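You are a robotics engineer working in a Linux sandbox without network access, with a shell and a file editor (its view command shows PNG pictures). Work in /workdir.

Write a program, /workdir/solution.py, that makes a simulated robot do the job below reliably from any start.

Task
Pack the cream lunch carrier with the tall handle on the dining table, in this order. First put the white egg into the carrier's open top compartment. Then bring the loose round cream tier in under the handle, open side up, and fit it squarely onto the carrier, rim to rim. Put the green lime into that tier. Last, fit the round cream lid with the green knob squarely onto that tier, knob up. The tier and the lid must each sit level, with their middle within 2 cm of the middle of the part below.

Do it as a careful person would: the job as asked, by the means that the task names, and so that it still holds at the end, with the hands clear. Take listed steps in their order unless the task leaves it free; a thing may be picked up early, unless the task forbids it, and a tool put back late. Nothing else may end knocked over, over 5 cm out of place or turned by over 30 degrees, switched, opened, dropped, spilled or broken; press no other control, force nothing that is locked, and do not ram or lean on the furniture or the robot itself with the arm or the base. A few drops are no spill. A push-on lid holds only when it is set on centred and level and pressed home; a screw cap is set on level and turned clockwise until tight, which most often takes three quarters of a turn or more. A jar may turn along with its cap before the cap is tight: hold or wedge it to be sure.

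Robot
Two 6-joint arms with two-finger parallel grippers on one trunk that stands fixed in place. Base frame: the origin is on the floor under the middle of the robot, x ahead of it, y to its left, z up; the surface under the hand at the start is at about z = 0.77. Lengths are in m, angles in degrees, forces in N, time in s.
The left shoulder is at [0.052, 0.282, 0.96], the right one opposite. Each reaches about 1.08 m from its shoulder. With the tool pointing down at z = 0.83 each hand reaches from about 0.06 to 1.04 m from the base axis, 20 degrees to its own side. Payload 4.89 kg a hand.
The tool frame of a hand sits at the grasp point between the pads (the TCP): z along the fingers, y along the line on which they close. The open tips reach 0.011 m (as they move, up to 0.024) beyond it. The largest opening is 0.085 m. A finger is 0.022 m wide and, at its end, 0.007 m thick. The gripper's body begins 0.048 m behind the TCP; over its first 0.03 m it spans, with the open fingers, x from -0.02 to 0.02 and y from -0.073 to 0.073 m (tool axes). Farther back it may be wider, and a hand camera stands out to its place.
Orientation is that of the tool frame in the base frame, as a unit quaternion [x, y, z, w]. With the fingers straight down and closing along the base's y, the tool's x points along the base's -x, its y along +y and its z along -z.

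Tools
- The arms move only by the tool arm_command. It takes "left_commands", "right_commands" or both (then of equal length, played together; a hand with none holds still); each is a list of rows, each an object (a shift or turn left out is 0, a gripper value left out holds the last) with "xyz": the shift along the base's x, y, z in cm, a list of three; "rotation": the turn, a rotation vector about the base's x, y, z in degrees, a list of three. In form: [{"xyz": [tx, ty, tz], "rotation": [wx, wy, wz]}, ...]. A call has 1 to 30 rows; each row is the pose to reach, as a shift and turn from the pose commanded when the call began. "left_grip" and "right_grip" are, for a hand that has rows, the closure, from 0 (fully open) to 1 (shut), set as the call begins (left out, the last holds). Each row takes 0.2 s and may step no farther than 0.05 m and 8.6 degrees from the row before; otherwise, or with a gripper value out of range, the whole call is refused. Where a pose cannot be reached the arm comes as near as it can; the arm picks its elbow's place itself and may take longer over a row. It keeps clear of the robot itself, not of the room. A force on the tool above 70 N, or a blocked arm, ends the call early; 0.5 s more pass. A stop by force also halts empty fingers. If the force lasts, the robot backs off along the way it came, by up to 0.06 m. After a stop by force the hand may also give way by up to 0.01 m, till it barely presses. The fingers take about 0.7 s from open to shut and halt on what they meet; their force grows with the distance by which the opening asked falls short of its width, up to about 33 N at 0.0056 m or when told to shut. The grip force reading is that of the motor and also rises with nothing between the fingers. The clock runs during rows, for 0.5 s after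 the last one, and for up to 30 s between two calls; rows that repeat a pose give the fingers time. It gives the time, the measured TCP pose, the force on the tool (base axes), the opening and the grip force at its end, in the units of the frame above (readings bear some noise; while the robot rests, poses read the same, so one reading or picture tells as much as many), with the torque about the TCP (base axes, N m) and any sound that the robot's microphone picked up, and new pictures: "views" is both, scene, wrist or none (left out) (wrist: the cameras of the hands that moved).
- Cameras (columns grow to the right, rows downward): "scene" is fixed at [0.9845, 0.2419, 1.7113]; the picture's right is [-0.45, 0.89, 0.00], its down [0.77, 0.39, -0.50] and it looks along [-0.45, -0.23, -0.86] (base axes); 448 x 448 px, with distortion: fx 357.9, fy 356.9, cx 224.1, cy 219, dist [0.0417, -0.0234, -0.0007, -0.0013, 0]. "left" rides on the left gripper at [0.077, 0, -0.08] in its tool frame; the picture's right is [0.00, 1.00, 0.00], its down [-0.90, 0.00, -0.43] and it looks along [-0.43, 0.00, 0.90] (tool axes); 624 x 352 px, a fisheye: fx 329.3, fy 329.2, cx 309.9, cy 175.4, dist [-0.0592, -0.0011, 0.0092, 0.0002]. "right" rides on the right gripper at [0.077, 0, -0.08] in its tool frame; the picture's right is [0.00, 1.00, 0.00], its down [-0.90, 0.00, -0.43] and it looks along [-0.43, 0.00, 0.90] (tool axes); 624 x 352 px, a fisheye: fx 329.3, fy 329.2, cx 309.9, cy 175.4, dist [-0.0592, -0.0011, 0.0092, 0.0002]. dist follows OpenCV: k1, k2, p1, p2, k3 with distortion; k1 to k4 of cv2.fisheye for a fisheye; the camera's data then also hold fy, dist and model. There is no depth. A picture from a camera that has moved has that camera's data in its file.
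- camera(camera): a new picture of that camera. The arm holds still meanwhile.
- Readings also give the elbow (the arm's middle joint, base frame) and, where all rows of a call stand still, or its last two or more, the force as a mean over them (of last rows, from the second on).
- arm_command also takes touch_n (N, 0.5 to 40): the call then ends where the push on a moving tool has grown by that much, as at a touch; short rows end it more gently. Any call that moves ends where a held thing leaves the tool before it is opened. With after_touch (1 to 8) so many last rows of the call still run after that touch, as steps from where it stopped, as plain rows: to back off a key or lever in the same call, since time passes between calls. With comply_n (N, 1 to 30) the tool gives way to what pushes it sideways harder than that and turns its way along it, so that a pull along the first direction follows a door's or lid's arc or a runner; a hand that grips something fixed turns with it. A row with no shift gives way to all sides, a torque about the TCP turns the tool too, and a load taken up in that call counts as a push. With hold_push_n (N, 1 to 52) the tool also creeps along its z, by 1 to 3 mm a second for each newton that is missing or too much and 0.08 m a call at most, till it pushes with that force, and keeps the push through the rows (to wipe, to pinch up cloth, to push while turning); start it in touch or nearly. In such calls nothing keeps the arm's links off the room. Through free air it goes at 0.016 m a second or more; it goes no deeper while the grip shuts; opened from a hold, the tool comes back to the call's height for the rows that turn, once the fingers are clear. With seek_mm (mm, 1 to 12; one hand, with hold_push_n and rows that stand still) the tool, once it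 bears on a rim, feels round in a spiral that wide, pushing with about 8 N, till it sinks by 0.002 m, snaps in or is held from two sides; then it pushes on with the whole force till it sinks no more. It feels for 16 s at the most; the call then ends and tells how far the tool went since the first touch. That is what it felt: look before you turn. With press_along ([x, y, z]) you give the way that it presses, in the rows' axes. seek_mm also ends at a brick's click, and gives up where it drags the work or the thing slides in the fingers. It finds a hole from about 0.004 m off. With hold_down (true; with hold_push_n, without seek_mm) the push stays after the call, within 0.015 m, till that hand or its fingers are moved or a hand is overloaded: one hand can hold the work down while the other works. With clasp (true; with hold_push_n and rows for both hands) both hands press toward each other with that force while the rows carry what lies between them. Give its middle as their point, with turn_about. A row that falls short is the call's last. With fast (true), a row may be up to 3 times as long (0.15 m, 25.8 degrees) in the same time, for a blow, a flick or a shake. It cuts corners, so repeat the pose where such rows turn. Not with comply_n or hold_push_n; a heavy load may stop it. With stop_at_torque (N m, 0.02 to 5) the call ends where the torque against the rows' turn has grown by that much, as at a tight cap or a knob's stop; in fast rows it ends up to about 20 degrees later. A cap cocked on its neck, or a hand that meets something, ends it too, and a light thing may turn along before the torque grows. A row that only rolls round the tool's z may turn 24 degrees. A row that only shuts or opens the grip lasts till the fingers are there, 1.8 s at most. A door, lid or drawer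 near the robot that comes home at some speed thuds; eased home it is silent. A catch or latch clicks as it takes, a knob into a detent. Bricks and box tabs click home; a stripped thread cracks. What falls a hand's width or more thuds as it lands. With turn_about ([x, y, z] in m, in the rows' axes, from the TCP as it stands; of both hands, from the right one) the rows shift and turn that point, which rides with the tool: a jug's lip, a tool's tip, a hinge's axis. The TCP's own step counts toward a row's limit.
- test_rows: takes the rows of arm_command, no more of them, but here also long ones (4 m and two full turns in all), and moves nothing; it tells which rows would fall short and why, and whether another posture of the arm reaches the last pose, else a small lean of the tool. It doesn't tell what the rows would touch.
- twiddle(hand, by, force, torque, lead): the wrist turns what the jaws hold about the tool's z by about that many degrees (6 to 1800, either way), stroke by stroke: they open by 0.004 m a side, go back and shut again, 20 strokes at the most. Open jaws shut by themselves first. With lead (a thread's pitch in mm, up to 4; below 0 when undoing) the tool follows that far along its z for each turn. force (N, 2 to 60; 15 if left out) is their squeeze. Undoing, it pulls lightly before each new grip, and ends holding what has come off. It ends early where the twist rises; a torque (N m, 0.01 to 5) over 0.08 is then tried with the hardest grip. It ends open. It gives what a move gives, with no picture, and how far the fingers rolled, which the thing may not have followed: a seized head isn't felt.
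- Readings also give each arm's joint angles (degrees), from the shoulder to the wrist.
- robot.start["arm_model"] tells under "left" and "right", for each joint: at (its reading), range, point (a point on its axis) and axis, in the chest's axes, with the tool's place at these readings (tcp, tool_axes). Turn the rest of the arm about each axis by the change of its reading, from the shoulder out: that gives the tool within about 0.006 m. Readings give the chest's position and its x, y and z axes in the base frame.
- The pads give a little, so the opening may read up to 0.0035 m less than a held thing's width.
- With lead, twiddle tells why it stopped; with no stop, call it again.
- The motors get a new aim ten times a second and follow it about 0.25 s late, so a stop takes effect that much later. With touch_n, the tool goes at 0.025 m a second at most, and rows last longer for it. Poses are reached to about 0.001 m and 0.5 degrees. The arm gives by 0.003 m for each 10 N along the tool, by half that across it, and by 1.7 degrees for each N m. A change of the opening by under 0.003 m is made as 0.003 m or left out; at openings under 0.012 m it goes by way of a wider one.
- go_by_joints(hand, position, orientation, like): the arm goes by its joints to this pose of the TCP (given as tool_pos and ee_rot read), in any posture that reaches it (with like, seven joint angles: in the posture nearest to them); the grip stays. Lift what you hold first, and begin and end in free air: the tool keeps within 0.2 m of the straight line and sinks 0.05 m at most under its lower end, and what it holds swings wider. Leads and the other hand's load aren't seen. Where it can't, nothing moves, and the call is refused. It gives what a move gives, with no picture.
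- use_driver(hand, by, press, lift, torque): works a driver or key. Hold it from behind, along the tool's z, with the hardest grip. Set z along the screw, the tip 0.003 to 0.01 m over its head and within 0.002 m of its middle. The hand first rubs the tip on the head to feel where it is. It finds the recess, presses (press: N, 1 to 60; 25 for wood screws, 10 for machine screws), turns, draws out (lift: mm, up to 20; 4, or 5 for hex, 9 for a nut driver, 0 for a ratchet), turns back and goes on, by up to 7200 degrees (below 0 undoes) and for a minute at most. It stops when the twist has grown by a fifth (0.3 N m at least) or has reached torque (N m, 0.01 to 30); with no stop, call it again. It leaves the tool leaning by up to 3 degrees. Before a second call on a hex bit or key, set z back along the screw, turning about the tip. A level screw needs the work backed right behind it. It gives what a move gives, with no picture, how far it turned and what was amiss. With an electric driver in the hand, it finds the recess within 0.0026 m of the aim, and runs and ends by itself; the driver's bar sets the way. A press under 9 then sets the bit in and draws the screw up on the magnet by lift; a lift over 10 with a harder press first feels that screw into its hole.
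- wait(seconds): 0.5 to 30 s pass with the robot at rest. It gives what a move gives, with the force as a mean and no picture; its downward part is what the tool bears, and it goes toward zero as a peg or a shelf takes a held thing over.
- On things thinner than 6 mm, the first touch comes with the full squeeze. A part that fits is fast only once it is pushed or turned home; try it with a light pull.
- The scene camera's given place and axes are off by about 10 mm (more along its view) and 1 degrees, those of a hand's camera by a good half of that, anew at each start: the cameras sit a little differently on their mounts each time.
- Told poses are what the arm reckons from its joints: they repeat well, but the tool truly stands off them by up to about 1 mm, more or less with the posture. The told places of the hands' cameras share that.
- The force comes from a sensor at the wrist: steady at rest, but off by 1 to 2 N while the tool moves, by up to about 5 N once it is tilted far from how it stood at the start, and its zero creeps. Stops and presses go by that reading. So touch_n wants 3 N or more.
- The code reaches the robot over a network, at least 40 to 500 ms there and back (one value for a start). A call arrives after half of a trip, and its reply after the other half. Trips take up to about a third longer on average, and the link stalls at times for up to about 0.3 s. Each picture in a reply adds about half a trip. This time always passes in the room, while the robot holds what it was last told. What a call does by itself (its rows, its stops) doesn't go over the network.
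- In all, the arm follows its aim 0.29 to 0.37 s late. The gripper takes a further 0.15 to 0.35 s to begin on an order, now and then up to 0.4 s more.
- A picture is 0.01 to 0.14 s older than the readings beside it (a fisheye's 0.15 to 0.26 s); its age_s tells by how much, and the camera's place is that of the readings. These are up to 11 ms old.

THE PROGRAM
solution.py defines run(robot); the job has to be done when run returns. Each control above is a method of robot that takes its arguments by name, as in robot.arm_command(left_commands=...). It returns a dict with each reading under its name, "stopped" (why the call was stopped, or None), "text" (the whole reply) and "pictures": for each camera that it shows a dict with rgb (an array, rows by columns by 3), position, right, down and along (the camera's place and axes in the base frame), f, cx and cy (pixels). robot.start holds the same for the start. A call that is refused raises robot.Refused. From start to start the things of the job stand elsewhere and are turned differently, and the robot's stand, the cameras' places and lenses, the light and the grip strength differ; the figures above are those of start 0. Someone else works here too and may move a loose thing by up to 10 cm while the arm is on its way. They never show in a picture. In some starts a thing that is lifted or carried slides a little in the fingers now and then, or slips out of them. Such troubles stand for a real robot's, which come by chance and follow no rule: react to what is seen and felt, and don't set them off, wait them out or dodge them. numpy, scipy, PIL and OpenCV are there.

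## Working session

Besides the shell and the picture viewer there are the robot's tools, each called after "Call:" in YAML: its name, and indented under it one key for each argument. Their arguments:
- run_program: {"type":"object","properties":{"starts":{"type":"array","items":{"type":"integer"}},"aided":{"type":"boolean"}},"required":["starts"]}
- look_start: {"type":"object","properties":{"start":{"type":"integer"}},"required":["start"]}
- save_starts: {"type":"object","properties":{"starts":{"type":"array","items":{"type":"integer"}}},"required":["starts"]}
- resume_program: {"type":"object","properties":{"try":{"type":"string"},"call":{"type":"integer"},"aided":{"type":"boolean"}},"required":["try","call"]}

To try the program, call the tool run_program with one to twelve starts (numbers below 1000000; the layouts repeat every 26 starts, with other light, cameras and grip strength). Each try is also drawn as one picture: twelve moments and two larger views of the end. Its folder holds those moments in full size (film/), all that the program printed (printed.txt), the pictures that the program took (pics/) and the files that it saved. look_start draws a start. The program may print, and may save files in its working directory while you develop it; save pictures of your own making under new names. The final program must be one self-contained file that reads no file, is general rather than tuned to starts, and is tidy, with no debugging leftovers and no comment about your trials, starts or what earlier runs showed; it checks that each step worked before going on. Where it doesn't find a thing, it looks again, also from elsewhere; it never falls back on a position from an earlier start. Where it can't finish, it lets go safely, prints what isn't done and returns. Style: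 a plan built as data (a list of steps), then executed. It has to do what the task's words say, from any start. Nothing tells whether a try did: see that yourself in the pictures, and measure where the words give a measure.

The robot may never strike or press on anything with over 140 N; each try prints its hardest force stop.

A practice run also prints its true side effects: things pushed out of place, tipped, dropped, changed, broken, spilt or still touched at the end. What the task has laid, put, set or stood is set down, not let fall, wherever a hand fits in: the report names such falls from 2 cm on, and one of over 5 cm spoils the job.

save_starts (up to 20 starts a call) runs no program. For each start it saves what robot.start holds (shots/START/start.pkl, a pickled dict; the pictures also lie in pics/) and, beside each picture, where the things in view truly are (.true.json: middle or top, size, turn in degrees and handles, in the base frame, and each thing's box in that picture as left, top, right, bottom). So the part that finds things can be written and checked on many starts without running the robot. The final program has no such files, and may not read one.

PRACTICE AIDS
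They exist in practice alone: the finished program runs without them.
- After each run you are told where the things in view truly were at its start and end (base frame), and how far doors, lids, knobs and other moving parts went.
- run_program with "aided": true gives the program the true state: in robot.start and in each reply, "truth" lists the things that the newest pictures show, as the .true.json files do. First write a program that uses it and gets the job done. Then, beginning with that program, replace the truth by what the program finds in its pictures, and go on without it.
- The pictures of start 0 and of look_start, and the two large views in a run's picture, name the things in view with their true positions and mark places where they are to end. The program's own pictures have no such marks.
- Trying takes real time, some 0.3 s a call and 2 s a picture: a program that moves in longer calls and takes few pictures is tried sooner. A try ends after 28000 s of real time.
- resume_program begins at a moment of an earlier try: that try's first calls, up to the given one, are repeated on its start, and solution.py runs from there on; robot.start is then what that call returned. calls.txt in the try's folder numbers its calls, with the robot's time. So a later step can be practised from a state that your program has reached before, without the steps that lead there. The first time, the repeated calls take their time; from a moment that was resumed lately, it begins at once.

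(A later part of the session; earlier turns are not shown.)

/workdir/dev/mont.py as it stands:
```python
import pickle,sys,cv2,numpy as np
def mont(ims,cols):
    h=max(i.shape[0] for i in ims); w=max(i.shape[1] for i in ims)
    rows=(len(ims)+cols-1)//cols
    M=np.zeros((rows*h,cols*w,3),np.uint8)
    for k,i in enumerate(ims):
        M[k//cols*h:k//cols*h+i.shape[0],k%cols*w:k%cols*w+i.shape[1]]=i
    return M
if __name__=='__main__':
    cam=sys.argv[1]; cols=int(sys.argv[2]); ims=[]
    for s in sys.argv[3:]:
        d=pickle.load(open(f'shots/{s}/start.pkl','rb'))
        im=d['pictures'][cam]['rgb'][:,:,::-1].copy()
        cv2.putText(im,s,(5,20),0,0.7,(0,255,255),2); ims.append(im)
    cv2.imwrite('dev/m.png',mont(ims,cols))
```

```bash
cd /workdir/dev && cat -n parts/h_job.py
```

```text
     1	# ------------------------------------------------------------------ doing it
     2	
     3	def squared(load):
     4	    """A round thing's pose in the tool frame, spun so that its y lies along the tool's."""
     5	    return load @ upright(np.zeros(3), bearing(load.axes[1]) - 90)
     6	
     7	
     8	class Job:
     9	    """In each step one hand packs; the other one watches it, and hands on what the first can't take."""
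    10	
    11	    def __init__(self, robot):
    12	        readings = dict(robot.start)
    13	        self.left, self.right = Arm(robot, readings, "left"), Arm(robot, readings, "right")
    14	        self.packer = self.right
    15	        self.scene = Scene()
    16	        self.things = self.scene.things
    17	        self.to_do = list(PLAN)
    18	        self.tiers, self.top = 1, None  # how many tiers the carrier bears, and the pose of the topmost
    19	        self.records = []               # the sightings that the cameras' mounts are worked out from
    20	        self.failed = []                # the tool poses of grasps that came to nothing
    21	        self.surveys = self.misfits = 0
    22	
    23	    # -------------------------------------------------------------- moving
    24	
    25	    def go(self, arm, pose):
    26	        if differ(arm.pose, pose, 0.002, 1.5):
    27	            arm.follow(find_way(self.scene, arm, pose))
    28	
    29	    def park(self, arm):
    30	        self.go(arm, arm.parked)
    31	
    32	    def other(self, arm):
    33	        return self.left if arm is self.right else self.right
    34	
    35	    def take_post(self, arm, post):
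    36	        """Point the hand's camera at the carrier."""
    37	        side, elevation, distance = post
    38	        target = self.things["carrier"].pose.at + (self.tiers * TIER_PITCH + 0.05) * UP
    39	        self.go(arm, looking_at(target, self.scene.handle_yaw + side, elevation, distance))
    40	
    41	    def make_room(self, arm):
    42	        """Get the other hand out of this one's way.  The right one can wait beside the carrier."""
    43	        if arm is self.right:
    44	            self.park(self.left)
    45	        else:
    46	            self.take_post(self.right, WATCH_POSTS["right"][0])
    47	
    48	    def feel(self, arm, step):
    49	        """Check that the thing is still in the hand."""
    50	        if not arm.holds(step.widths):
    51	            arm.held = None
    52	            raise Setback(f"the {step.shape.name} isn't in the hand")
    53	
    54	    # -------------------------------------------------------------- seeing
    55	
    56	    def calibrate(self, sightings, reaches=(0.0035, 0.002)):
    57	        """Refine these sightings together with all earlier ones and the cameras' mounts."""
    58	        self.records += [s for s in sightings if s not in self.records]
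    59	        for reach in reaches:
    60	            for sighting in sightings:
    61	                sighting.measure(reach)
    62	            adjust(self.records, reach, (self.left.mount, self.right.mount))
    63	
    64	    def survey(self):
    65	        """Look over the whole table with both hands, each time from the other set of stations."""
    66	        stations = SURVEYS[self.surveys % len(SURVEYS)]
    67	        self.surveys += 1
    68	        if "carrier" not in self.things:
    69	            for arm in (self.right, self.left):
    70	                arm.slide(shifted(arm.pose, max(0.0, CRUISE - arm.pose.at[2]) * UP), step=0.04)
    71	        views = []
    72	        for arm in (self.left, self.right):
    73	            self.park(self.other(arm))
    74	            for x, y, yaw in stations[arm.side]:
    75	                with suppress(Setback):
    76	                    self.go(arm, Pose(np.array([x, y, CRUISE]), tool_axes((yaw, 0, 0))))
    77	                    arm.open_wide()
    78	                views.append(arm.look())
    79	        self.study(views)
    80	
    81	    def study(self, views):
    82	        """Find the things and map the rest.  The first time, the demands rise as the mounts become known."""
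    83	        shapes = [carrier_shape(self.tiers)] + [step.shape for step in self.to_do]
    84	        earlier = list(self.records)
    85	        for least in (0.55,) if earlier else (0.1, 0.4, 0.55):
    86	            found = {}
    87	            sightings = [s for shape in shapes for s in spot(shape, views, *WORKSPACE)]
    88	            for s in sorted(sightings, key=merit, reverse=True):
    89	                if s.shape.name not in found and merit(s) > least and stands_free(s, found.values()):
    90	                    found[s.shape.name] = s
    91	            self.records = list(earlier)
    92	            self.calibrate(list(found.values()), [r for r in (0.012, 0.008) if least < 0.2] + [0.005, 0.0035, 0.002])
    93	            for view in views:
    94	                view.mask_fingers()
    95	        if "carrier" not in found:
    96	            self.records = earlier
    97	            raise Setback("the carrier isn't seen")
    98	        self.scene.area, heights = carve(views, found.values())
    99	        self.scene.set_map(heights)
   100	        self.things.clear()
   101	        self.things.update(found)
   102	        self.see_handle(views)
   103	        self.top = self.see_top(views)
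   104	
   105	    def see_handle(self, views):
   106	        at = self.things["carrier"].pose.at
   107	        slack = TURNED * (0.02, 0.02, 1, 1, 1, 1)
   108	        best = max((Sighting(HANDLE, upright(at, yaw), views, slack).fit(0.008) for yaw in range(-80, 91, 10)),
   109	                   key=merit)
   110	        if merit(best) > 0.15:
   111	            self.scene.handle_yaw = wrap(2 * best.pose.yaw) / 2
   112	
   113	    def see_top(self, views, covered=False):
   114	        """The pose of the carrier's topmost tier, which has some play."""
   115	        guess = upright(self.things["carrier"].pose.at + (self.tiers * TIER_PITCH - TIER_FOOT) * UP)
   116	        top = Sighting(stacked(TIER, covered), guess, views, STANDING).fit(0.008)
   117	        return top.pose if merit(top) > 0.3 and apart(top.pose.at, guess.at) < 0.012 else guess
   118	
   119	    def see_again(self, name, views, shape=None):
   120	        """Find a thing where it was or else nearby, with a new shape if given.  Tells whether it is seen."""
   121	        old = self.things[name]
   122	        there = Sighting(shape or old.shape, old.pose, views, np.minimum(old.slack, 0.05)).fit(0.008)
   123	        nearby = spot(there.shape, views, old.pose.at, 0.14) if merit(there) < 0.6 else []
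   124	        others = [thing for thing in self.things.values() if thing is not old]
   125	        new = max([there] + [s for s in nearby if stands_free(s, others)],
   126	                  key=lambda s: merit(s) + 0.15 * (s is there))
   127	        if merit(new) < 0.4:
   128	            return False
   129	        if old.views and not shape and not differ(new.pose, old.pose, 0.005, 15):
   130	            old.views = old.views + views
   131	            new = old
   132	        self.things[name] = new
   133	        if merit(new) > 0.6:
   134	            self.calibrate([new])
   135	        return True
   136	
   137	    def watch_carrier(self, covered=False):
   138	        """Pictures from both hands, with the carrier found anew in them."""
   139	        was, arm = self.things["carrier"].pose.at, self.left if self.left.held else self.right
   140	        watcher = self.other(arm)
   141	        for post in WATCH_POSTS[watcher.side]:
   142	            with suppress(Setback):
   143	                self.take_post(watcher, post)
   144	                watcher.open_wide()
   145	            views = [watcher.look(), arm.look()]
   146	            clear = list(views)
   147	            if arm.held:
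   148	                clear[1] = views[1].without((arm.pose @ arm.load)(arm.held.features[0].cloud))
   149	            if self.see_again("carrier", clear, carrier_shape(self.tiers, covered)):
   150	                if apart(self.things["carrier"].pose.at, was) > 0.012:
   151	                    self.see_handle(clear)
   152	                self.top = self.see_top(clear, covered)
   153	                return views
   154	        raise Setback("the carrier isn't seen")
   155	
   156	    def see_load(self, arm, views):
   157	        """Measure how a tier or lid lies in the fingers."""
   158	        guess = arm.pose @ arm.load
   159	        nudges = np.diag([0.006] * 3 + [0.12] * 3)[:5]
   160	        best = max((Sighting(arm.held, guess.nudged(nudge), views, ANYHOW, guess).fit(0.008)
   161	                    for nudge in (np.zeros(6), *nudges, *-nudges)), key=merit)
   162	        if merit(best) > 0.35:
   163	            arm.load = squared(arm.pose.inverse() @ best.pose)
   164	
   165	    def see_in_carrier(self, step):
   166	        """The thing's pose in or on the carrier, or None if it isn't seen there."""
   167	        self.right.open_wide()
   168	        self.go(self.right, looking_at(self.top.at + (step.rest + 0.02) * UP, self.scene.handle_yaw - 90,
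   169	                                       40 if step.stacks else 60, 0.30))
   170	        views = self.watch_carrier(covered=step.stacks)
   171	        seat = upright(self.seat(step).at)
   172	        if step.stacks:
   173	            shifts = product((-0.015, 0, 0.015), self.packer.inward * np.arange(-0.06, 0.02, 0.015), [0])
   174	            tries = [Sighting(stacked(step.shape), shifted(seat, self.scene.handle.axes @ shift), views, ANYHOW).fit()
   175	                     for shift in shifts]
   176	        else:
   177	            tries = [s for s in spot(step.inside, views, seat.at, 0.03, foot=seat.at[2])
   178	                     if apart(s.pose.at, seat.at) < TIER_BORE - 0.015]
   179	        best = max(tries, key=merit, default=None)
   180	        return best.pose if best and merit(best) > 0.45 else None
   181	
   182	    # -------------------------------------------------------------- taking and setting down
   183	
   184	    def fetch(self, step):
   185	        """Take the thing from the table; if it can't be taken as it has to go in, move it to a better place."""
   186	        thing = self.things[step.shape.name]
   187	        grips = [grip for grip in step.grips
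   188	                 if all(differ(thing.pose @ grip.pose, pose, 0.02, 20) for pose in self.failed)]
   189	        for arm, choice in ((self.packer, [grip for grip in grips if grip.packs]),
   190	                            (self.other(self.packer), grips), (self.packer, grips)):
   191	            grip = choose_grip(self.scene, arm, thing, choice)
   192	            if grip:
   193	                self.make_room(arm)
   194	                self.take(arm, step, grip)
   195	                if arm is not self.packer or not grip.packs:
   196	                    self.set_down(arm, step)
   197	                return
   198	        del self.things[step.shape.name]
   199	        self.failed.clear()
   200	        raise Setback(f"no hand can get at the {step.shape.name}")
   201	
   202	    def take(self, arm, step, grip):
   203	        """Go over the thing, look at it once more, come down feeling, shut the fingers and lift."""
   204	        name = step.shape.name
   205	        planned = self.things[name].pose @ grip.pose
   206	        self.failed.append(planned)
   207	        arm.set_opening(grip.opening)
   208	        self.go(arm, shifted(planned, HOVER * UP))
   209	        try:
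   210	            if not self.see_again(name, [arm.look()]):
   211	                del self.things[name]
   212	                raise Setback(f"the {name} isn't where it was")
   213	            target = self.things[name].pose @ grip.pose
   214	            if differ(target, planned, 0.012, 20):
   215	                raise Setback(f"the {name} has moved")
   216	            if arm.slide(shifted(target, 0.9 * HOVER * UP), target, touch=TOUCH, step=0.005):
   217	                raise Setback(f"the hand met something over the {name}")
   218	            self.close_on(arm, step, grip)
   219	            self.failed.pop()
   220	            del self.things[name]
   221	        finally:
   222	            arm.slide(shifted(arm.pose, HOVER * UP), step=0.01)
   223	        self.feel(arm, step)
   224	        if step.stacks:
   225	            self.see_load(arm, [arm.look()])
   226	
   227	    def close_on(self, arm, step, grip):
   228	        """Shut the fingers on the thing, or open them again if it isn't between them."""
   229	        arm.set_opening(step.close_to + grip.wider)
   230	        if arm.squeeze < 8.0 and not step.stacks:
   231	            arm.set_opening(step.close_to + grip.wider - 0.003)
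   232	        if not arm.holds(step.widths):
   233	            arm.set_opening(grip.opening)
   234	            raise Setback(f"the fingers missed the {step.shape.name}")
   235	        arm.held, arm.load = step.shape, squared((grip.pose if step.stacks else step.hold).inverse())
   236	
   237	    def free_places(self, arm, step):
   238	        """Poses for the load on the open table, where the packing hand can take it; the nearest first."""
   239	        inland = ndimage.distance_transform_edt(self.scene.area) * CELL > step.shape.radius + 0.05
   240	        places = np.array([(GRID_X[i], GRID_Y[j], TABLE) for i, j in 5 * np.argwhere(inland[::5, ::5])]).reshape(-1, 3)
   241	        balls = np.column_stack([places + 0.01 * UP, np.full(len(places), step.shape.radius)])
   242	        places = places[self.scene.clearance(balls[:, None]) > 0.05]
   243	        holds = [Grip(upright(np.zeros(3), yaw) @ arm.load.inverse(), step.open_to) for yaw in AROUND]
   244	        packing = [grip for grip in step.grips if grip.packs]
   245	        for at in places[np.argsort(apart(places, arm.pose(arm.load.at)))]:
   246	            thing = Sighting(step.shape, upright(at), [], step.shape.slack)
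   247	            hold = choose_grip(self.scene, arm, thing, holds, 0.025)
   248	            if hold:
   249	                thing.pose = thing.pose @ hold.pose @ arm.load
   250	                if choose_grip(self.scene, self.packer, thing, packing, 0.025):
   251	                    yield thing
   252	
   253	    def set_down(self, arm, step):
   254	        """Stand the load on the table, feeling for the touch."""
   255	        self.make_room(arm)
   256	        for thing in islice(self.free_places(arm, step), 0, 24, 4):
   257	            down = thing.pose @ arm.load.inverse()
   258	            try:
   259	                way = find_way(self.scene, arm, shifted(down, 1.5 * HOVER * UP))
   260	            except Setback:
   261	                continue
   262	            arm.follow(way)
   263	            self.feel(arm, step)
   264	            arm.slide(shifted(down, -0.015 * UP), touch=TOUCH, step=0.004)
   265	            if arm.pose.at[2] < down.at[2] + 0.02:
   266	                self.release(arm, step)
   267	                self.things[step.shape.name] = thing
   268	            arm.slide(shifted(arm.pose, HOVER * UP))
   269	            if not arm.held:
   270	                return
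   271	        raise Setback(f"no room to set the {step.shape.name} down")
   272	
   273	    def release(self, arm, step):
   274	        arm.set_opening(max(step.open_to, arm.opening + 0.008))
   275	        arm.held = None
   276	
   277	    # -------------------------------------------------------------- at the carrier
   278	
   279	    def along(self, pose, way):
   280	        return [shifted(pose, self.scene.handle.axes @ shift) for shift in way]
   281	
   282	    def seat(self, step):
   283	        return upright(self.top.at + step.rest * UP, self.scene.handle_yaw + step.side)
   284	
   285	    def home(self, step):
   286	        """The tool's pose with its load in place."""
   287	        return self.seat(step) @ self.packer.load.inverse()
   288	
   289	    def line_up(self, step):
   290	        """Bring the load to the carrier's side and measure both there."""
   291	        arm = self.packer
   292	        for _ in range(3):
   293	            self.go(arm, self.along(self.home(step), step.way_in)[0])
   294	            self.feel(arm, step)
   295	            views = self.watch_carrier()
   296	            if step.stacks:
   297	                self.see_load(arm, views)
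   298	                if not self.fits_through(step):
   299	                    self.set_down(arm, step)
   300	                    raise Setback(f"the {step.shape.name} lay askew in the hand")
   301	            if not differ(self.along(self.home(step), step.way_in)[0], arm.pose, 0.015, 6):
   302	                return
   303	        raise Setback(f"the {step.shape.name} can't be lined up")
   304	
   305	    def fits_through(self, step):
   306	        """Whether the hand, turned so that its load is level, clears the handle going in and coming out."""
   307	        arm, home = self.packer, self.home(step)
   308	        for way, opening in ((step.way_in, arm.opening), ([(0, 0, 0)] + step.way_out, step.open_to)):
   309	            stances = rows_through([arm.stance(pose) for pose in self.along(home, way)], 0.005)
   310	            hand = arm.body(stances, opening)[1][:, PAD_BALLS:len(hand_balls(opening))]
   311	            if self.scene.clearance(hand, "carrier").min() < 0.004:
   312	                return False
   313	        return not differ(home, self.seat(step) @ step.hold, 0.03, 20)
   314	
   315	    def place(self, step):
   316	        """Bring the load over the rim, feel the way in under the handle and down, and let go if it is home."""
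   317	        arm, home = self.packer, self.home(step)
   318	        way = self.along(home, step.way_in)
   319	        allowed = 0.024 if not step.stacks else 0.0028 if self.misfits < 2 else 0.012
   320	        try:
   321	            arm.slide(*way[:2])
   322	            if arm.slide(*way[2:], touch=TOUCH + 1, step=0.005):
   323	                raise Setback(f"the {step.shape.name} met something on the way in")
   324	            touched = arm.slide(shifted(way[-1], (home.at[2] - 0.014 - way[-1].at[2]) * UP), touch=TOUCH, step=0.002)
   325	            self.feel(arm, step)
   326	            if not touched or arm.pose.at[2] > home.at[2] + allowed:
   327	                self.misfits += 1
   328	                raise Setback(f"the {step.shape.name} didn't settle")
   329	        except Setback as setback:
   330	            arm.command(STILL)
   331	            if arm.holds(step.widths):
   332	                self.back_out(way)
   333	                raise
   334	            print(f"The {step.shape.name} slipped over the carrier: {setback}.")
   335	        self.let_go(step)
   336	
   337	    def back_out(self, way):
   338	        arm = self.packer
   339	        inward = arm.inward * self.scene.handle.axes[:, 1]
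   340	        behind = [pose for pose in way if (arm.pose.at - pose.at) @ inward > -0.003]
   341	        arm.slide(*reversed(behind or way[:1]), step=0.008)
   342	
   343	    def let_go(self, step):
   344	        self.release(self.packer, step)
   345	        self.packer.slide(*self.along(self.packer.pose, step.way_out), step=0.01)
   346	
   347	    def take_back(self, step, pose):
   348	        """Take a tier or lid that lies on the carrier, and draw it out from under the handle."""
   349	        arm, seat = self.packer, self.seat(step)
   350	        grip = Grip(step.hold, step.open_to + 0.008)
   351	        target = pose @ upright(np.zeros(3), seat.yaw - pose.yaw) @ grip.pose
   352	        way = self.along(target, step.way_out)
   353	        arm.set_opening(grip.opening)
   354	        self.go(arm, way[-1])
   355	        try:
   356	            arm.slide(*reversed(way), target, touch=TOUCH, step=0.005)
   357	            self.close_on(arm, step, grip)
   358	        except Setback:
   359	            arm.slide(*way, step=0.01)
   360	            raise
   361	        self.back_out(self.along(self.home(step), step.way_in))
   362	
   363	    def check(self, step):
   364	        """Tells whether the thing is seen in its place; one that is stacked askew is taken up again."""
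   365	        pose = self.see_in_carrier(step)
   366	        if pose is None or not step.stacks:
   367	            return pose is not None
   368	        seat = self.seat(step)
   369	        if apart(pose.at, seat.at) < 0.010 and pose.tilt < 2.5 and pose.at[2] < seat.at[2] + 0.004:
   370	            return True
   371	        self.take_back(step, pose)
   372	        raise Setback(f"the {step.shape.name} sat askew")
   373	
   374	    # -------------------------------------------------------------- the steps
   375	
   376	    def advance(self, step):
   377	        """Do what the thing's state calls for; tells whether it is then seen in its place."""
   378	        name, helper = step.shape.name, self.other(self.packer)
   379	        for arm in (self.packer, helper):
   380	            if arm.held:
   381	                arm.command(STILL)
   382	                with suppress(Setback):
   383	                    self.feel(arm, step)
   384	        if helper.held:
   385	            self.set_down(helper, step)
   386	        if not self.packer.held and name not in self.things:
   387	            self.survey()
   388	            if name not in self.things:
   389	                return self.check(step)
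   390	        if not self.packer.held:
   391	            self.fetch(step)
   392	        if not self.packer.held:
   393	            return False
   394	        self.line_up(step)
   395	        self.place(step)
   396	        return self.check(step)
   397	
   398	    def carry_out(self, step):
   399	        """Work at a step until it is done or the attempts are used up; tells whether it is done."""
   400	        self.packer = self.left if step.hand == "left" else self.right
   401	        self.misfits, self.failed = 0, []
   402	        for _ in range(ATTEMPTS):
   403	            try:
   404	                if self.advance(step):
   405	                    self.to_do.remove(step)
   406	                    if step.shape is TIER:
   407	                        self.tiers, self.top = self.tiers + 1, self.seat(step)
   408	                    return True
   409	            except Setback as setback:
   410	                print(f"Trying again to {step.words}: {setback}.")
   411	        return False
   412	
   413	    def finish(self):
   414	        """Leave the hands empty and clear of everything, and tell what isn't done."""
   415	        for arm in (self.left, self.right):
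   416	            with suppress(Setback):
   417	                if arm.held:
   418	                    self.set_down(arm, self.to_do[0])
   419	            with suppress(Setback):
   420	                self.park(arm)
   421	        for step in self.to_do:
   422	            print(f"Not done: {step.words}.")
   423	
   424	
   425	def run(robot):
   426	    job = Job(robot)
   427	    for step in PLAN:
   428	        if not job.carry_out(step):
   429	            break
   430	    job.finish()
```

```bash
cd /workdir/dev && cat tail.py faults.py dry.py; ls runs ../runs 2>/dev/null | tail -30
```

```text
# ================= development only
import pickle as _pk, time as _tm
_LOG, _DBG, _TR, _EV = [], [], {}, []
_NAMES = {'duck egg': 'egg', 'lime': 'lime', 'lunch carrier lid': 'lid', 'lunch carrier': 'carrier'}
def _dbg(*a):
    _DBG.append(' '.join(str(x) for x in a)); open('dbg.txt', 'w').write('\n'.join(_DBG) + '\n')
def _truth(tr):
    for t in tr or []:
        if 'centre' not in t: continue
        n = _NAMES.get(t['name'])
        if t['name'] == 'lunch carrier tier':
            c = _TR.get('carrier'); n = 'comp' if abs(t['centre'][2] - 0.848) < 0.003 and (c is None or np.hypot(*(np.array(t['centre'])[:2] - c['centre'][:2])) < 0.15) else 'tier'
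        if n: _TR[n] = t
def _err(name, pose):
    t = _TR.get(name)
    if not t: return '-'
    return f"{np.round(1000 * (pose.at - (*t['centre'][:2], t['foot_top_z'][0] + np.sin(np.radians(t['tilt'])) * 0.068 * (name in ('tier', 'lid'))) ), 1).tolist()} tilt {pose.tilt:.1f}/{t['tilt']}"
def _look(self):
    r = self.robot.camera(camera=self.side); _truth(r.get('truth'))
    _LOG.append((self.side, r['pictures'][self.side], {k: v for k, v in self.readings.items() if k not in ('pictures', 'text', 'truth', 'arm_model')}, r.get('truth')))
    v = View(r['pictures'][self.side], self.mount, self.pose, self.opening); v.index = len(_LOG) - 1
    return v
Arm.look = _look
_cmd = Arm.command
def _command(self, rows, **o):
    s = _cmd(self, rows, **o); r = self.readings; _truth(r.get('truth'))
    if s or o: _dbg('   ', r['time_s'], self.side, o, (s or '')[:150].replace('the force on the tool changed by as much as was asked; the commanded pose now lies on the row', 'TOUCH')[:110], np.round(self.pose.at, 4).tolist(), 'w', self.opening, self.squeeze, 'F', r[self.side + '_ft_force'], r['text'][r['text'].find('sound'):][:90] if 'sound' in r['text'] else '')
    return s
Arm.command = _command
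def _wrap(name, after):
    f = getattr(Job, name)
    def g(self, *a, **k):
        vs = [x for x in a if isinstance(x, list)]
        ev = dict(name=name, views=[v.index for v in vs[0] if hasattr(v, 'index')] if vs else None, n=len(_LOG), mounts={'left': self.left.mount.copy(), 'right': self.right.mount.copy()}, tiers=self.tiers, truth=dict(_TR), yaw=self.scene.handle_yaw,
                  things={k: (t.pose.at.copy(), t.pose.axes.copy()) for k, t in self.things.items()}, step=self.to_do[0].shape.name if self.to_do else None,
                  load=[(m.side, m.load.at.copy(), m.load.axes.copy()) for m in (self.left, self.right) if m.held], top=None if self.top is None else self.top.at.copy())
        _EV.append(ev); t0 = _tm.process_time()
        r = f(self, *a, **k); ev['truth'] = dict(_TR)
        _dbg(self.left.readings['time_s'], name, ev['views'], after(self, r, *a), f'cpu {_tm.process_time() - t0:.1f}'); return r
    setattr(Job, name, g)
_wrap('study', lambda j, r, v: '\n' + '\n'.join(f'      {n} {_err(n, t.pose)} merit {merit(t):.2f} at {np.round(t.pose.at[:2], 3)}' for n, t in j.things.items()) + f'\n      mounts {np.round(j.left.mount * 1000, 1)} {np.round(j.right.mount * 1000, 1)}')
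_wrap('see_handle', lambda j, r, v: f"yaw {j.scene.handle_yaw:.1f} / {_TR.get('carrier', {}).get('yaw')}")
_wrap('see_top', lambda j, r, *v: _err('comp' if j.tiers == 1 else 'tier', r))
_wrap('see_again', lambda j, r, n, *a: f'{n} {r} {_err(n, j.things[n].pose)} merit {merit(j.things[n]) if j.things[n].edges else -1:.2f}')
_wrap('see_load', lambda j, r, arm, v: f'{arm.held.name} {_err(arm.held.name, arm.pose @ arm.load)} load {np.round(arm.load.at * 1000, 1)}')
_wrap('see_in_carrier', lambda j, r, st: f'{st.shape.name} {r and _err(st.shape.name, r)} true {_TR.get(st.shape.name, {}).get("centre")} mounts {np.round(j.left.mount * 1000, 1)} {np.round(j.right.mount * 1000, 1)}')
_wrap('set_down', lambda j, r, arm, st: arm.side)
_print = print
def print(*a):
    _print(*a); _dbg('!!!', *a)
_run = run
def run(robot):
    _truth(robot.start.get('truth'))
    try:
        _run(robot)
    finally:
        _pk.dump(_LOG, open('log.pkl', 'wb')); _pk.dump(_EV, open('ev.pkl', 'wb'))
        _dbg('END', {k: (t['centre'], t['tilt']) for k, t in _TR.items()})


# ================= fault injection (development only)
_ONCE = set()
def _once(*key):
    new = key not in _ONCE; _ONCE.add(key); return new
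if 'relay' in FAULT:
    _cg = choose_grip
    def choose_grip(scene, arm, thing, grips, least=0.006):
        if least == 0.006 and _once('relay', thing.shape.name): return None
        return _cg(scene, arm, thing, grips, least)
if 'setdown' in FAULT:
    _ft = Job.fits_through
    Job.fits_through = lambda j, st: False if _once('sd', st.shape.name) else _ft(j, st)
if 'askew' in FAULT:
    _place, _home = Job.place, Job.home
    def _p(j, st):
        if st.stacks and _once('askew', st.shape.name):
            k = int(abs(j.scene.handle.at[1]) * 20 + 0.5) % 3
            Job.home = lambda j, s: shifted(_home(j, s), np.array([0.0, j.packer.inward * (-0.014, -0.035, 0.012)[k], 0])); j.misfits = 2
            try: return _place(j, st)
            finally: Job.home = _home; j.misfits = 0
        return _place(j, st)
    Job.place = _p
if 'drop' in FAULT:
    _CASES = {628: 'lid gate', 753: 'lid half', 691: 'lid rim', 672: 'lid mid', 727: 'tier mid', 603: 'tier rim', 666: 'egg mid',
              693: 'lime mid', 575: 'lime rim', 644: 'lime gate', 597: 'tier gate', 737: 'lid most'}
    _CASE = []
    def _case(arm, phase):
        if not _CASE:
            x = _TR['egg']['centre'][0] * 1000; _CASE.append(_CASES[min(_CASES, key=lambda k: abs(k - x))]); _dbg('CASE', _CASE)
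        return arm.held and _CASE[0] == f'{arm.held.name} {phase}' and _once('drop')
    def _lose(arm):
        w = arm.opening; arm.set_opening(min(0.085, w + 0.02)); arm.set_opening(0.0 if arm.held.radius > 0.05 else 0.037)
        raise Setback('injected drop')
    _go, _slide, _place0 = Job.go, Arm.slide, Job.place
    def _g(j, arm, pose):
        if arm.held and _case(arm, 'mid'):
            way = find_way(j.scene, arm, pose); arm.follow(way[:len(way) // 2]); _lose(arm)
        return _go(j, arm, pose)
    _IN = []
    def _s(arm, *poses, **k):
        if _IN and len(poses) == 2 and not k:
            for phase, f in (('gate', 0.0), ('half', 0.45), ('most', 0.75), ('rim', 1.0)):
                if _case(arm, phase):
                    _slide(arm, poses[0], shifted(poses[0], f * (poses[1].at - poses[0].at))); _lose(arm)
        return _slide(arm, *poses, **k)
    def _pl(j, st):
        _IN.append(1)
        try: return _place0(j, st)
        finally: _IN.clear()
    Job.go, Arm.slide, Job.place = _g, _s, _pl
from t4 import *
class Fake:
    class Refused(Exception): pass
    def __init__(s,d):
        s.start=dict(d); s.r={k:v for k,v in d.items() if k.startswith(('left_','right_'))}; s.rows=0; s.job=None; s.log=[]
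    def arm_command(s,touch_n=None,**k):
        stop=None
        for side in ('left','right'):
            rows=k.get(side+'_commands')
            if not rows: continue
            assert len(rows)<=30
            P=np.array([r['xyz'] for r in rows])/100; Rv=np.array([r.get('rotation',[0,0,0]) for r in rows],float)
            assert np.linalg.norm(np.diff(np.vstack([[0,0,0],P]),axis=0),axis=1).max()<=0.05
            RR=Rot.from_rotvec(np.vstack([[0,0,0],Rv]),degrees=True); assert np.degrees((RR[1:]*RR[:-1].inv()).magnitude()).max()<=8.6,'turn'
            s.rows+=len(rows); arm=getattr(s.job,side); p0=arm.pose
            for p,r in zip(P,RR[1:]):
                pose=S.Pose(p0.at+p,r.as_matrix()@p0.axes)
                if touch_n and arm.held:
                    foot=pose(arm.load.at); fl=0.77
                    if S.apart(foot,s.job.top.at)<0.02: fl=s.job.top.at[2]+s.job.to_do[0].rest
                    if foot[2]<fl: stop='as much as was asked'; break
            s.r[side+'_tool_pos']=pose.at.tolist(); s.r[side+'_ee_rot']=Rot.from_matrix(pose.axes).as_quat().tolist()
            g=k.get(side+'_grip')
            if g is not None:
                assert 0<=g<=1
                w=(1-g)*0.085; st=s.job.to_do[0] if s.job.to_do else None
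                shut=st and (w<=st.close_to+1e-6 or st.shape.name=='egg' and abs(w-0.053)<1e-6)
                s.r[side+'_grip_width']={'egg':0.041,'lime':0.038,'tier':0.006,'lid':0.0235}[st.shape.name] if shut else w
                s.r[side+'_grasp_force']=12 if shut else 0
        return {**s.r,'stopped':stop}
class DJob(S.Job):
    def study(s,views):
        sc=scene_of(s.th); s.scene.distances=sc.distances; s.scene.area=sc.area
        for k,t in sc.things.items():
            if k not in s.things and (k=='carrier' or k in [x.shape.name for x in s.to_do]): s.things[k]=S.Sighting(t.shape,t.pose,[],S.STANDING)
        s.top=S.upright(s.things['carrier'].pose.at+(s.tiers*S.TIER_PITCH-S.TIER_FOOT)*S.UP)
    def see_again(s,name,views,shape=None):
        if shape: s.things[name].shape=shape
        return True
    def see_top(s,*a): return s.top
    def see_load(s,*a): pass
    def see_in_carrier(s,step):
        s.right.set_opening(S.FULL_OPENING)
        s.go(s.right, S.looking_at(s.top.at + (step.rest + 0.02) * S.UP, s.scene.handle_yaw - 90,40 if step.stacks else 60, 0.30))
        s.watch_carrier(); return S.upright(s.seat(step).at) if s.placed is step else None
    placed=None
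    def let_go(s,step): super().let_go(step); s.placed=step
    def set_down(s,arm,step):
        super().set_down(arm,step); s.notes.append(f'relay {step.shape.name} by {arm.side} to {s.things[step.shape.name].pose.at[:2].round(2)}')
class V:
    def without(s,*a): return s
S.Arm.look=lambda s:V()
def dry(d,th,tag):
    F=Fake(d); J=DJob(F); F.job=J; J.th=th; J.notes=[]; t0=time.time()
    S.print=lambda *a:J.notes.append(a[0][a[0].find(':')+2:])
    for st in S.PLAN:
        if not J.carry_out(st): break
    J.finish(); del S.print
    n=[x for i,x in enumerate(J.notes) if x not in J.notes[:i]]
    print(tag,'OK' if not J.to_do else 'FAIL',F.rows,round(time.time()-t0),n,flush=True)
def shaken(th,rng,names):
    th={k:dict(v) for k,v in th.items()}
    for n in names:
        for _ in range(200):
            sc=scene_of(th); me=sc.things.pop(n) 
            a=rng.uniform(0,360); p=me.pose.at+rng.uniform(0.04,0.10)*S.heading(a)
            from scipy import ndimage
            if sc.clearance(np.array([[[p[0],p[1],0.78,me.shape.radius]]]))[0]>0.015 and (ndimage.distance_transform_edt(sc.area)*S.CELL)[S.cells_of(p)]>me.shape.radius:
                th[NAMES[n]]['centre']=[p[0],p[1],0]; th[NAMES[n]]['yaw']+=rng.uniform(-40,40)*(n=='egg'); break
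    return th
if __name__=='__main__':
  seed=int(sys.argv[1]); sel=[int(a) for a in sys.argv[2:]] or range(26)
  for s in sel:
    d,th=layout(s)
    miss=[n for n in NAMES.values() if n not in th]
    if miss:
        for k in (s+26,):
            try: th={**layout(k)[1],**th}
            except FileNotFoundError: pass
        miss=[n for n in NAMES.values() if n not in th]
        if miss: print(s,'missing',miss); continue
    if seed: th=shaken(th,np.random.default_rng(seed*100+s),['egg','tier','lime','lid'])
    dry(d,th,f'{s} '+' '.join(f"{k[:3]}{np.round(th[v]['centre'][:2],2)}" for k,v in NAMES.items() if k in('tier','lid')))
012_start210
012_start211
012_start212
012_start213
012_start214
012_start215
012_start216
012_start217
012_start218
012_start219
013_start214
013_start27
013_start34
013_start35
013_start37
013_start44
013_start47
013_start69
014_start52
014_start53
014_start54
014_start55
014_start56
014_start57
014_start58
014_start59
014_start60
014_start61
014_start62
014_start63
```

```bash
cd /workdir/dev && cat ed.py lib.py t25.py; ls; ls ../runs | sed 's/_.*//' | sort | uniq -c; cat ../runs/014_start57/dbg.txt | cut -c1-200 | head -120
```

```text
def sub(p,*pairs):
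    p=p if '/' in p or p=='tail.py' else '/workdir/dev/parts/'+p
    s=open(p).read()
    for a,b in pairs:
        assert s.count(a)==1,(p,s.count(a),a)
        s=s.replace(a,b)
    open(p,'w').write(s)
import glob,pickle,sys,types,time,cv2,numpy as np
sys.path.insert(0,'/workdir/dev')
from mont import mont
src=''.join(open(f).read() for f in sorted(glob.glob('/workdir/dev/parts/*.py')))
S=types.ModuleType('S'); sys.modules['S']=S
open('/workdir/dev/all.py','w').write(src)
exec(compile(src,'/workdir/dev/all.py','exec'),S.__dict__)
from scipy.spatial.transform import Rotation as Rot
np.set_printoptions(precision=4,suppress=True,linewidth=170)
def mkview(l,mounts):
    c,pic,st,tr=l[:4]
    tool=S.Pose(np.array(st[c+'_tool_pos']),Rot.from_quat(st[c+'_ee_rot']).as_matrix())
    return S.View(pic,mounts[c],tool,st[c+'_grip_width'])
NAMES={'egg':'duck egg','lime':'lime','tier':'lunch carrier tier','lid':'lunch carrier lid','carrier':'lunch carrier'}
def truth(L):
    T={}
    for l in L:
        for t in l[3] or []:
            if 'centre' not in t: continue
            n=t['name']
            if n=='lunch carrier tier' and abs(t['centre'][2]-0.848)<0.003: n='comp'
            T[n]=t
    return T
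def draw(view,sightings,scale=1):
    im=cv2.resize(view.lens['rgb'][:,:,::-1].copy(),None,fx=scale,fy=scale,interpolation=cv2.INTER_CUBIC)
    m=cv2.resize(view.open,None,fx=scale,fy=scale)<0.5
    im[m]=im[m]*0.7+np.array([70,0,0])
    for s in sightings:
        for e in s.edges or []:
            if e.view is not view: continue
            px=view.project(s.pose(e.points)); ms=e.misses(s.pose)
            for p,q,w,mi in zip(px,e.seen,e.weights,ms):
                cv2.circle(im,tuple(np.round(((p+.5)*scale-.5)*16).astype(int)),20,(255,0,0) if w>0.3 and abs(mi)<1.5 else (0,0,255),-1,cv2.LINE_AA,4)
    return im
def calibrated(f,sel=None):
    L=pickle.load(open(f,'rb')); T=truth(L); mounts={c:np.zeros(6) for c in('left','right')}
    V=[mkview(l,mounts) for l in (L[3:] if sel is None else [L[i] for i in sel]) if l[0]!='scene']
    ss=[S.Sighting(sh,S.upright(T[NAMES[sh.name]]['centre'][:2]+[0.77],T['duck egg']['yaw'] if sh.name=='egg' else T['lunch carrier']['yaw']),V,S.STANDING) for sh in (S.carrier_shape(1),S.TIER,S.LID,S.EGG,S.LIME,)]
    for r in (0.016,0.012,0.008,0.005,0.0035,0.002):
        for s in ss: s.measure(r)
        S.adjust(ss,r,list(mounts.values()))
    for v in V: v.mask_fingers()
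    return L,T,mounts,V,ss
def hmap(h,x0,y0,cell,T=None,s=3):
    im=cv2.applyColorMap(np.clip(h/0.25*255,0,255).astype(np.uint8),cv2.COLORMAP_TURBO); im[h<=0]=0
    im=cv2.resize(im,None,fx=s,fy=s,interpolation=cv2.INTER_NEAREST)
    for k,t in (T or {}).items():
        if 'lid' in k and 'lunch' not in k:
            c=np.array(t['centre'][:2]); d=np.array(t['size'][:2])/2
            a,b=[tuple((((q-(x0,y0))/cell+.5)*s)[::-1].astype(int).tolist()) for q in (c-d,c+d)]
            cv2.rectangle(im,a,b,(255,255,255),1)
    return im
def load(run):
    d=sorted(glob.glob(f'/workdir/runs/{run}*'))[-1]
    return pickle.load(open(d+'/log.pkl','rb')),pickle.load(open(d+'/ev.pkl','rb'))
def tpose(t,name=''):
    z=t['foot_top_z'][0]+(np.sin(np.radians(t['tilt']))*0.068 if name in('tier','lid') else 0)
    return S.upright([*t['centre'][:2],z],t['yaw'] if name=='egg' else 0)
def feats(s): return [(round(float(s.support(k)[0]),2),s.support(k)[1]) for k in range(len(s.shape.features))]
from lib import *
import json,resource
d=pickle.load(open('/workdir/shots/0/start.pkl','rb'))
class R: start=d
def views(run,lo,hi,J):
    V=[]
    for f in sorted(glob.glob(f'/workdir/runs/{run}/pics/*.json')):
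        n,side=f.split('/')[-1][:-5].split('_')
        if not lo<=int(n)<=hi: continue
        p=json.load(open(f)); p['rgb']=cv2.imread(f[:-4]+'png')[:,:,::-1].copy()
        cam=S.Pose(np.array(p['position']),np.column_stack([p[k] for k in('right','down','along')]))
        a=np.radians(25.5); loc=S.Pose(S.CAMERA_AT,np.column_stack([(0,1,0),(-np.cos(a),0,-np.sin(a)),(-np.sin(a),0,np.cos(a))]))
        V.append(S.View(p,getattr(J,side).mount,cam@loc.inverse(),0.085))
    return V
if __name__=='__main__':
    J=S.Job(R); V=views('014_start52',1,32,J); print(len(V)); J.study(V); print({k:t.pose.at for k,t in J.things.items()})
    J.tiers=2; J.to_do=S.PLAN[3:]
    V=views('014_start52',140,170,J); print(len(V)); t0=time.time(); J.study(V[-9:]); print({k:t.pose.at for k,t in J.things.items()},time.time()-t0,resource.getrusage(0).ru_maxrss/1e3,'MB')
all.py
build.sh
dry.py
e30.py
e31.py
e32.py
ed.py
faults.py
fitdims.py
head.py
lib.py
m.png
m1.png
mont.py
parts
parts_v1
t1.py
t10.py
t11.py
t12.py
t13.py
t14.py
t15.py
t16.py
t17.py
t18.py
t19.py
t2.py
t20.py
t21.py
t22.py
t23.py
t24.py
t25.py
t26.py
t27.py
t3.py
t4.py
t5.py
t6.py
t7.py
t8.py
t9.py
table.py
tail.py
v1_clean.py
      1 003
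      1 004
      6 005
      1 006
      3 007
      8 008
     12 009
      4 010
      6 011
     12 012
      8 013
     12 014
49.1 see_handle [0, 1, 2, 3, 4, 5, 6, 7] yaw -0.5 / 180.0 cpu 0.4
49.1 see_top [0, 1, 2, 3, 4, 5, 6, 7] [-0.4, -0.4, 0.0] tilt 0.0/0 cpu 0.0
49.1 study [0, 1, 2, 3, 4, 5, 6, 7] 
      egg [-0.5, -0.6, -0.0] tilt 0.0/0 merit 0.93 at [0.603 0.054]
      carrier [-0.5, -0.4, 0.0] tilt 0.0/0 merit 0.93 at [ 0.71 -0.22]
      lime [-0.6, 0.0, -0.0] tilt 0.0/0 merit 0.90 at [ 0.603 -0.098]
      tier [-0.0, -1.0, 0.0] tilt 0.0/0 merit 0.90 at [0.431 0.412]
      lid [0.2, -0.8, 0.0] tilt 0.0/0 merit 0.85 at [0.834 0.197]
      mounts [-3.1 -3.3 -0.5  0.3  9.3 -1.9] [  0.9   6.   -7.3 -11.2   1.6   5.2] cpu 8.5
    59.2 right {'right_grip': 0.15294117647058836}  [0.4001, -0.2193, 1.1593] w 0.0724 0.0 F [-0.2, 1.1, -0.1] 
64.1 see_again [8] egg True [-0.6, -0.5, -0.0] tilt 0.0/0 merit 0.94 cpu 0.1
    67.7 right {'touch_n': 4.0}  [0.5995, 0.0537, 0.8007] w 0.072 0.0 F [-0.6, 0.2, 0.6] 
    69.4 right {'right_grip': 0.5529411764705883}  [0.5995, 0.0537, 0.8008] w 0.042 10.2 F [-0.4, 0.0, 0.5] 
CASE ['tier rim']
86.1 see_again [9, 10] carrier True [-0.5, -0.2, -0.0] tilt 0.0/0 merit 0.93 cpu 0.1
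86.1 see_top [9, 10] [-0.6, -0.0, -0.0] tilt 0.0/0 cpu 0.0
    92.0 right {'touch_n': 5.0}  [0.7101, -0.2364, 0.8845] w 0.042 10.0 F [-0.7, 1.4, 0.0] 
    95.5 right {'touch_n': 4.0} stopped in row 15 (right hand): TOUCH's line, as far along as  [0.7093, -0.2354, 0.8607] w 0.042 10.3 F [-0.5, 1.4, 0.5] 
    97.0 right {'right_grip': 0.40000000000000013}  [0.7093, -0.2354, 0.8607] w 0.0512 0.0 F [-0.2, 1.1, 0.1] 
    102.7 right {'right_grip': 0.0}  [0.708, -0.3353, 0.9354] w 0.0852 0.0 F [-0.5, 1.3, 0.4] 
105.6 see_again [11, 12] carrier True [-0.3, -0.3, 0.0] tilt 0.0/0 merit 0.95 cpu 0.1
105.6 see_top [11, 12] [-0.4, -0.2, 0.0] tilt 0.0/0 cpu 0.0
105.6 see_in_carrier None egg [-0.4, 0.1, 0.0] tilt 0.0/0 true [0.71, -0.225, 0.849] mounts [-3.4 -3.  -0.3  0.8  9.6 -1.8] [ 0.   6.9 -6.8 -9.6  3.1  5.2] cpu 0.4
    115.3 right {'right_grip': 0.6}  [0.7094, -0.2872, 1.0358] w 0.0336 0.0 F [-0.7, -0.1, 0.3] 
122.2 see_again [13] tier True [0.2, -0.9, 0.0] tilt 0.0/0 merit 0.91 cpu 0.1
    125.7 right {'touch_n': 4.0}  [0.4512, 0.3403, 0.8152] w 0.0336 0.0 F [-0.6, -0.2, 0.7] 
    127.4 right {'right_grip': 1.0}  [0.4513, 0.3403, 0.8152] w 0.0048 34.4 F [-0.3, 0.2, 0.4] 
129.5 see_load [14] tier [1.2, -0.1, 0.9] tilt 1.4/2 load [ 8.4 71.3 48.2] cpu 0.1
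146.9 see_again [15, 16] carrier True [-0.4, -0.2, 0.0] tilt 0.0/0 merit 0.95 cpu 0.1
146.9 see_top [15, 16] [-0.4, 0.0, 0.0] tilt 0.0/0 cpu 0.0
146.9 see_load [15, 16] tier [1.7, -0.9, 2.2] tilt 2.4/2 load [ 7.4 71.2 53.6] cpu 0.1
    150.8 right {'right_grip': 0.7082352941176471}  [0.7195, -0.3514, 0.9515] w 0.0248 0.1 F [-0.8, -0.1, 0.6] 
    152.5 right {'right_grip': 1.0}  [0.7195, -0.3514, 0.9513] w 0.0048 34.9 F [-1.0, 0.0, 0.4] 
!!! Trying again to fit the loose tier onto the carrier: injected drop.
157.7 see_again [17, 18] carrier True [-0.3, -0.2, 0.0] tilt 0.0/0 merit 0.86 cpu 0.1
157.7 see_top [17, 18] [-0.4, 0.1, 0.0] tilt 0.0/0 cpu 0.0
157.7 see_load [17, 18] tier [-1.2, -0.4, 21.4] tilt 0.1/0 load [ 7.4 71.2 53.6] cpu 0.1
    161.4 right {'touch_n': 5.0} stopped in row 4 (right hand): TOUCH's line, as far along as t [0.7195, -0.3433, 0.9493] w 0.0048 33.9 F [-0.6, 0.3, 0.6] 
!!! Trying again to fit the loose tier onto the carrier: the tier met something on the way in.
166.8 see_again [19, 20] carrier True [-0.3, -0.2, 0.0] tilt 0.0/0 merit 0.86 cpu 0.1
166.8 see_top [19, 20] [-0.4, 0.1, 0.0] tilt 0.0/0 cpu 0.0
166.8 see_load [19, 20] tier [-1.7, -0.7, 20.7] tilt 0.4/0 load [ 7.4 71.2 53.6] cpu 0.1
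    170.5 right {'touch_n': 5.0} stopped in row 4 (right hand): TOUCH's line, as far along as t [0.7192, -0.3453, 0.9499] w 0.0048 34.5 F [-0.8, 0.6, 0.1] 
!!! Trying again to fit the loose tier onto the carrier: the tier met something on the way in.
175.7 see_again [21, 22] carrier True [-0.3, -0.1, 0.0] tilt 0.0/0 merit 0.88 cpu 0.1
175.7 see_top [21, 22] [-0.4, 0.2, 0.0] tilt 0.0/0 cpu 0.0
175.7 see_load [21, 22] tier [-1.8, -0.7, 20.9] tilt 0.1/0 load [ 7.4 71.2 53.6] cpu 0.1
    179.4 right {'touch_n': 5.0} stopped in row 4 (right hand): TOUCH's line, as far along as t [0.719, -0.3456, 0.9501] w 0.0048 34.4 F [-0.9, 0.7, 0.0] 
!!! Trying again to fit the loose tier onto the carrier: the tier met something on the way in.
184.7 see_again [23, 24] carrier True [-0.3, -0.2, 0.0] tilt 0.0/0 merit 0.89 cpu 0.1
184.7 see_top [23, 24] [-0.4, 0.2, 0.0] tilt 0.0/0 cpu 0.0
184.7 see_load [23, 24] tier [-1.7, -0.3, 20.7] tilt 0.5/0 load [ 7.4 71.2 53.6] cpu 0.1
    188.5 right {'touch_n': 5.0} stopped in row 4 (right hand): TOUCH's line, as far along as t [0.7197, -0.3441, 0.9496] w 0.0048 34.3 F [-0.9, 0.2, 1.1] 
!!! Trying again to fit the loose tier onto the carrier: the tier met something on the way in.
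195.6 see_again [25, 26] carrier True [-0.3, -0.1, 0.0] tilt 0.0/0 merit 0.90 cpu 0.1
195.6 see_top [25, 26] [-0.4, 0.2, 0.0] tilt 0.0/0 cpu 0.0
195.6 see_load [25, 26] tier [-1.1, -0.0, 19.8] tilt 0.1/1 load [ 7.4 71.2 53.6] cpu 0.1
    199.4 right {'touch_n': 5.0} stopped in row 4 (right hand): TOUCH's line, as far along as t [0.7196, -0.3434, 0.9498] w 0.0048 33.8 F [-0.3, 1.2, 0.6] 
!!! Trying again to fit the loose tier onto the carrier: the tier met something on the way in.
204.8 see_again [27, 28] carrier True [-0.3, -0.2, 0.0] tilt 0.0/0 merit 0.89 cpu 0.1
204.8 see_top [27, 28] [-0.4, 0.1, 0.0] tilt 0.0/0 cpu 0.0
204.8 see_load [27, 28] tier [-1.5, -0.7, 20.7] tilt 0.7/0 load [ 7.4 71.2 53.6] cpu 0.1
    208.5 right {'touch_n': 5.0} stopped in row 4 (right hand): TOUCH's line, as far along as t [0.7194, -0.3447, 0.9496] w 0.0048 34.1 F [-0.8, 0.8, 0.9] 
!!! Trying again to fit the loose tier onto the carrier: the tier met something on the way in.
213.7 see_again [29, 30] carrier True [-0.4, -0.1, 0.0] tilt 0.0/0 merit 0.88 cpu 0.1
213.7 see_top [29, 30] [-0.4, 0.2, 0.0] tilt 0.0/0 cpu 0.0
213.7 see_load [29, 30] tier [-2.2, -0.8, 20.1] tilt 0.7/0 load [ 7.4 71.2 53.6] cpu 0.1
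    217.4 right {'touch_n': 5.0} stopped in row 4 (right hand): TOUCH's line, as far along as t [0.7195, -0.3446, 0.9498] w 0.0048 34.4 F [-1.2, 0.8, 1.2] 
!!! Trying again to fit the loose tier onto the carrier: the tier met something on the way in.
222.6 see_again [31, 32] carrier True [-0.3, -0.2, 0.0] tilt 0.0/0 merit 0.89 cpu 0.1
222.6 see_top [31, 32] [-0.4, 0.1, 0.0] tilt 0.0/0 cpu 0.0
222.6 see_load [31, 32] tier [-1.7, -0.2, 20.9] tilt 0.2/0 load [ 7.4 71.2 53.6] cpu 0.1
    226.3 right {'touch_n': 5.0} stopped in row 4 (right hand): TOUCH's line, as far along as t [0.7198, -0.3458, 0.9498] w 0.0048 34.3 F [-1.3, -0.1, 1.9] 
!!! Trying again to fit the loose tier onto the carrier: the tier met something on the way in.
231.4 see_again [33, 34] carrier True [-0.3, -0.1, -0.0] tilt 0.0/0 merit 0.87 cpu 0.1
231.4 see_top [33, 34] [-0.3, 0.4, 0.0] tilt 0.0/0 cpu 0.0
231.4 see_load [33, 34] tier [-1.0, -0.7, 23.4] tilt 0.1/1 load [ 7.4 71.2 53.6] cpu 0.1
    235.3 right {'touch_n': 5.0} stopped in row 5 (right hand): TOUCH's line, as far along as t [0.7202, -0.3423, 0.949] w 0.0052 34.5 F [-0.6, 1.1, 1.4] 
!!! Trying again to fit the loose tier onto the carrier: the tier met something on the way in.
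240.6 see_again [35, 36] carrier True [-0.2, 0.4, -0.0] tilt 0.0/0 merit 0.81 cpu 0.2
240.6 see_top [35, 36] [-0.3, 0.6, -0.0] tilt 0.0/0 cpu 0.0
240.6 see_load [35, 36] tier [-1.1, -1.1, 22.6] tilt 0.7/0 load [ 7.4 71.2 53.6] cpu 0.1
    244.4 right {'touch_n': 5.0} stopped in row 4 (right hand): TOUCH's line, as far along as t [0.719, -0.344, 0.9499] w 0.0048 34.4 F [-0.9, 0.7, 1.3] 
!!! Trying again to fit the loose tier onto the carrier: the tier met something on the way in.
249.5 see_again [37, 38] carrier True [-0.2, 0.5, -0.0] tilt 0.0/0 merit 0.81 cpu 0.2
249.5 see_top [37, 38] [-0.3, -0.3, -0.0] tilt 0.0/0 cpu 0.0
249.5 see_load [37, 38] tier [-1.7, -0.8, 22.0] tilt 0.4/1 load [ 7.4 71.2 53.6] cpu 0.1
    253.3 right {'touch_n': 5.0} stopped in row 4 (right hand): TOUCH's line, as far along as t [0.7198, -0.3436, 0.9495] w 0.0048 34.6 F [-0.8, 0.8, 0.4] 
!!! Trying again to fit the loose tier onto the carrier: the tier met something on the way in.
    278.9 right {'touch_n': 4.0} stopped in row 15 (right hand): TOUCH's line, as far along as  [0.7116, 0.0805, 0.8469] w 0.0048 34.7 F [-1.3, 0.2, 1.0] 
    288.1 right {'touch_n': 4.0} stopped in row 15 (right hand): TOUCH's line, as far along as  [0.6448, 0.0536, 0.8471] w 0.0048 34.7 F [-1.6, 0.5, 2.2] 
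    296.1 right {'touch_n': 4.0} stopped in row 15 (right hand): TOUCH's line, as far along as  [0.6453, 0.1334, 0.8469] w 0.0048 33.8 F [-1.9, 1.1, 1.5] 
    304.1 right {'touch_n': 4.0} stopped in row 15 (right hand): TOUCH's line, as far along as  [0.5779, 0.1871, 0.8471] w 0.0048 34.7 F [-0.7, 0.0, 1.7] 
    312.2 right {'touch_n': 4.0} stopped in row 15 (right hand): TOUCH's line, as far along as  [0.578, 0.2272, 0.847] w 0.0048 35.1 F [-0.7, 0.7, 1.6] 
    321.0 right {'touch_n': 4.0} stopped in row 16 (right hand): TOUCH's line, as far along as  [0.5709, 0.2389, 0.8468] w 0.0048 34.2 F [-1.2, 0.5, 2.4] 
!!! Not done: fit the loose tier onto the carrier.
!!! Not done: put the lime into that tier.
!!! Not done: fit the lid onto that tier.
END {'egg': ([0.71, -0.224, 0.849], 0), 'tier': ([0.413, -0.35, 1.107], 5), 'comp': ([0.71, -0.218, 0.848], 0), 'lime': ([0.604, -0.098, 0.789], 0), 'lid': ([0.834, 0.198, 0.792], 0), 'carrier': ([0.7
```

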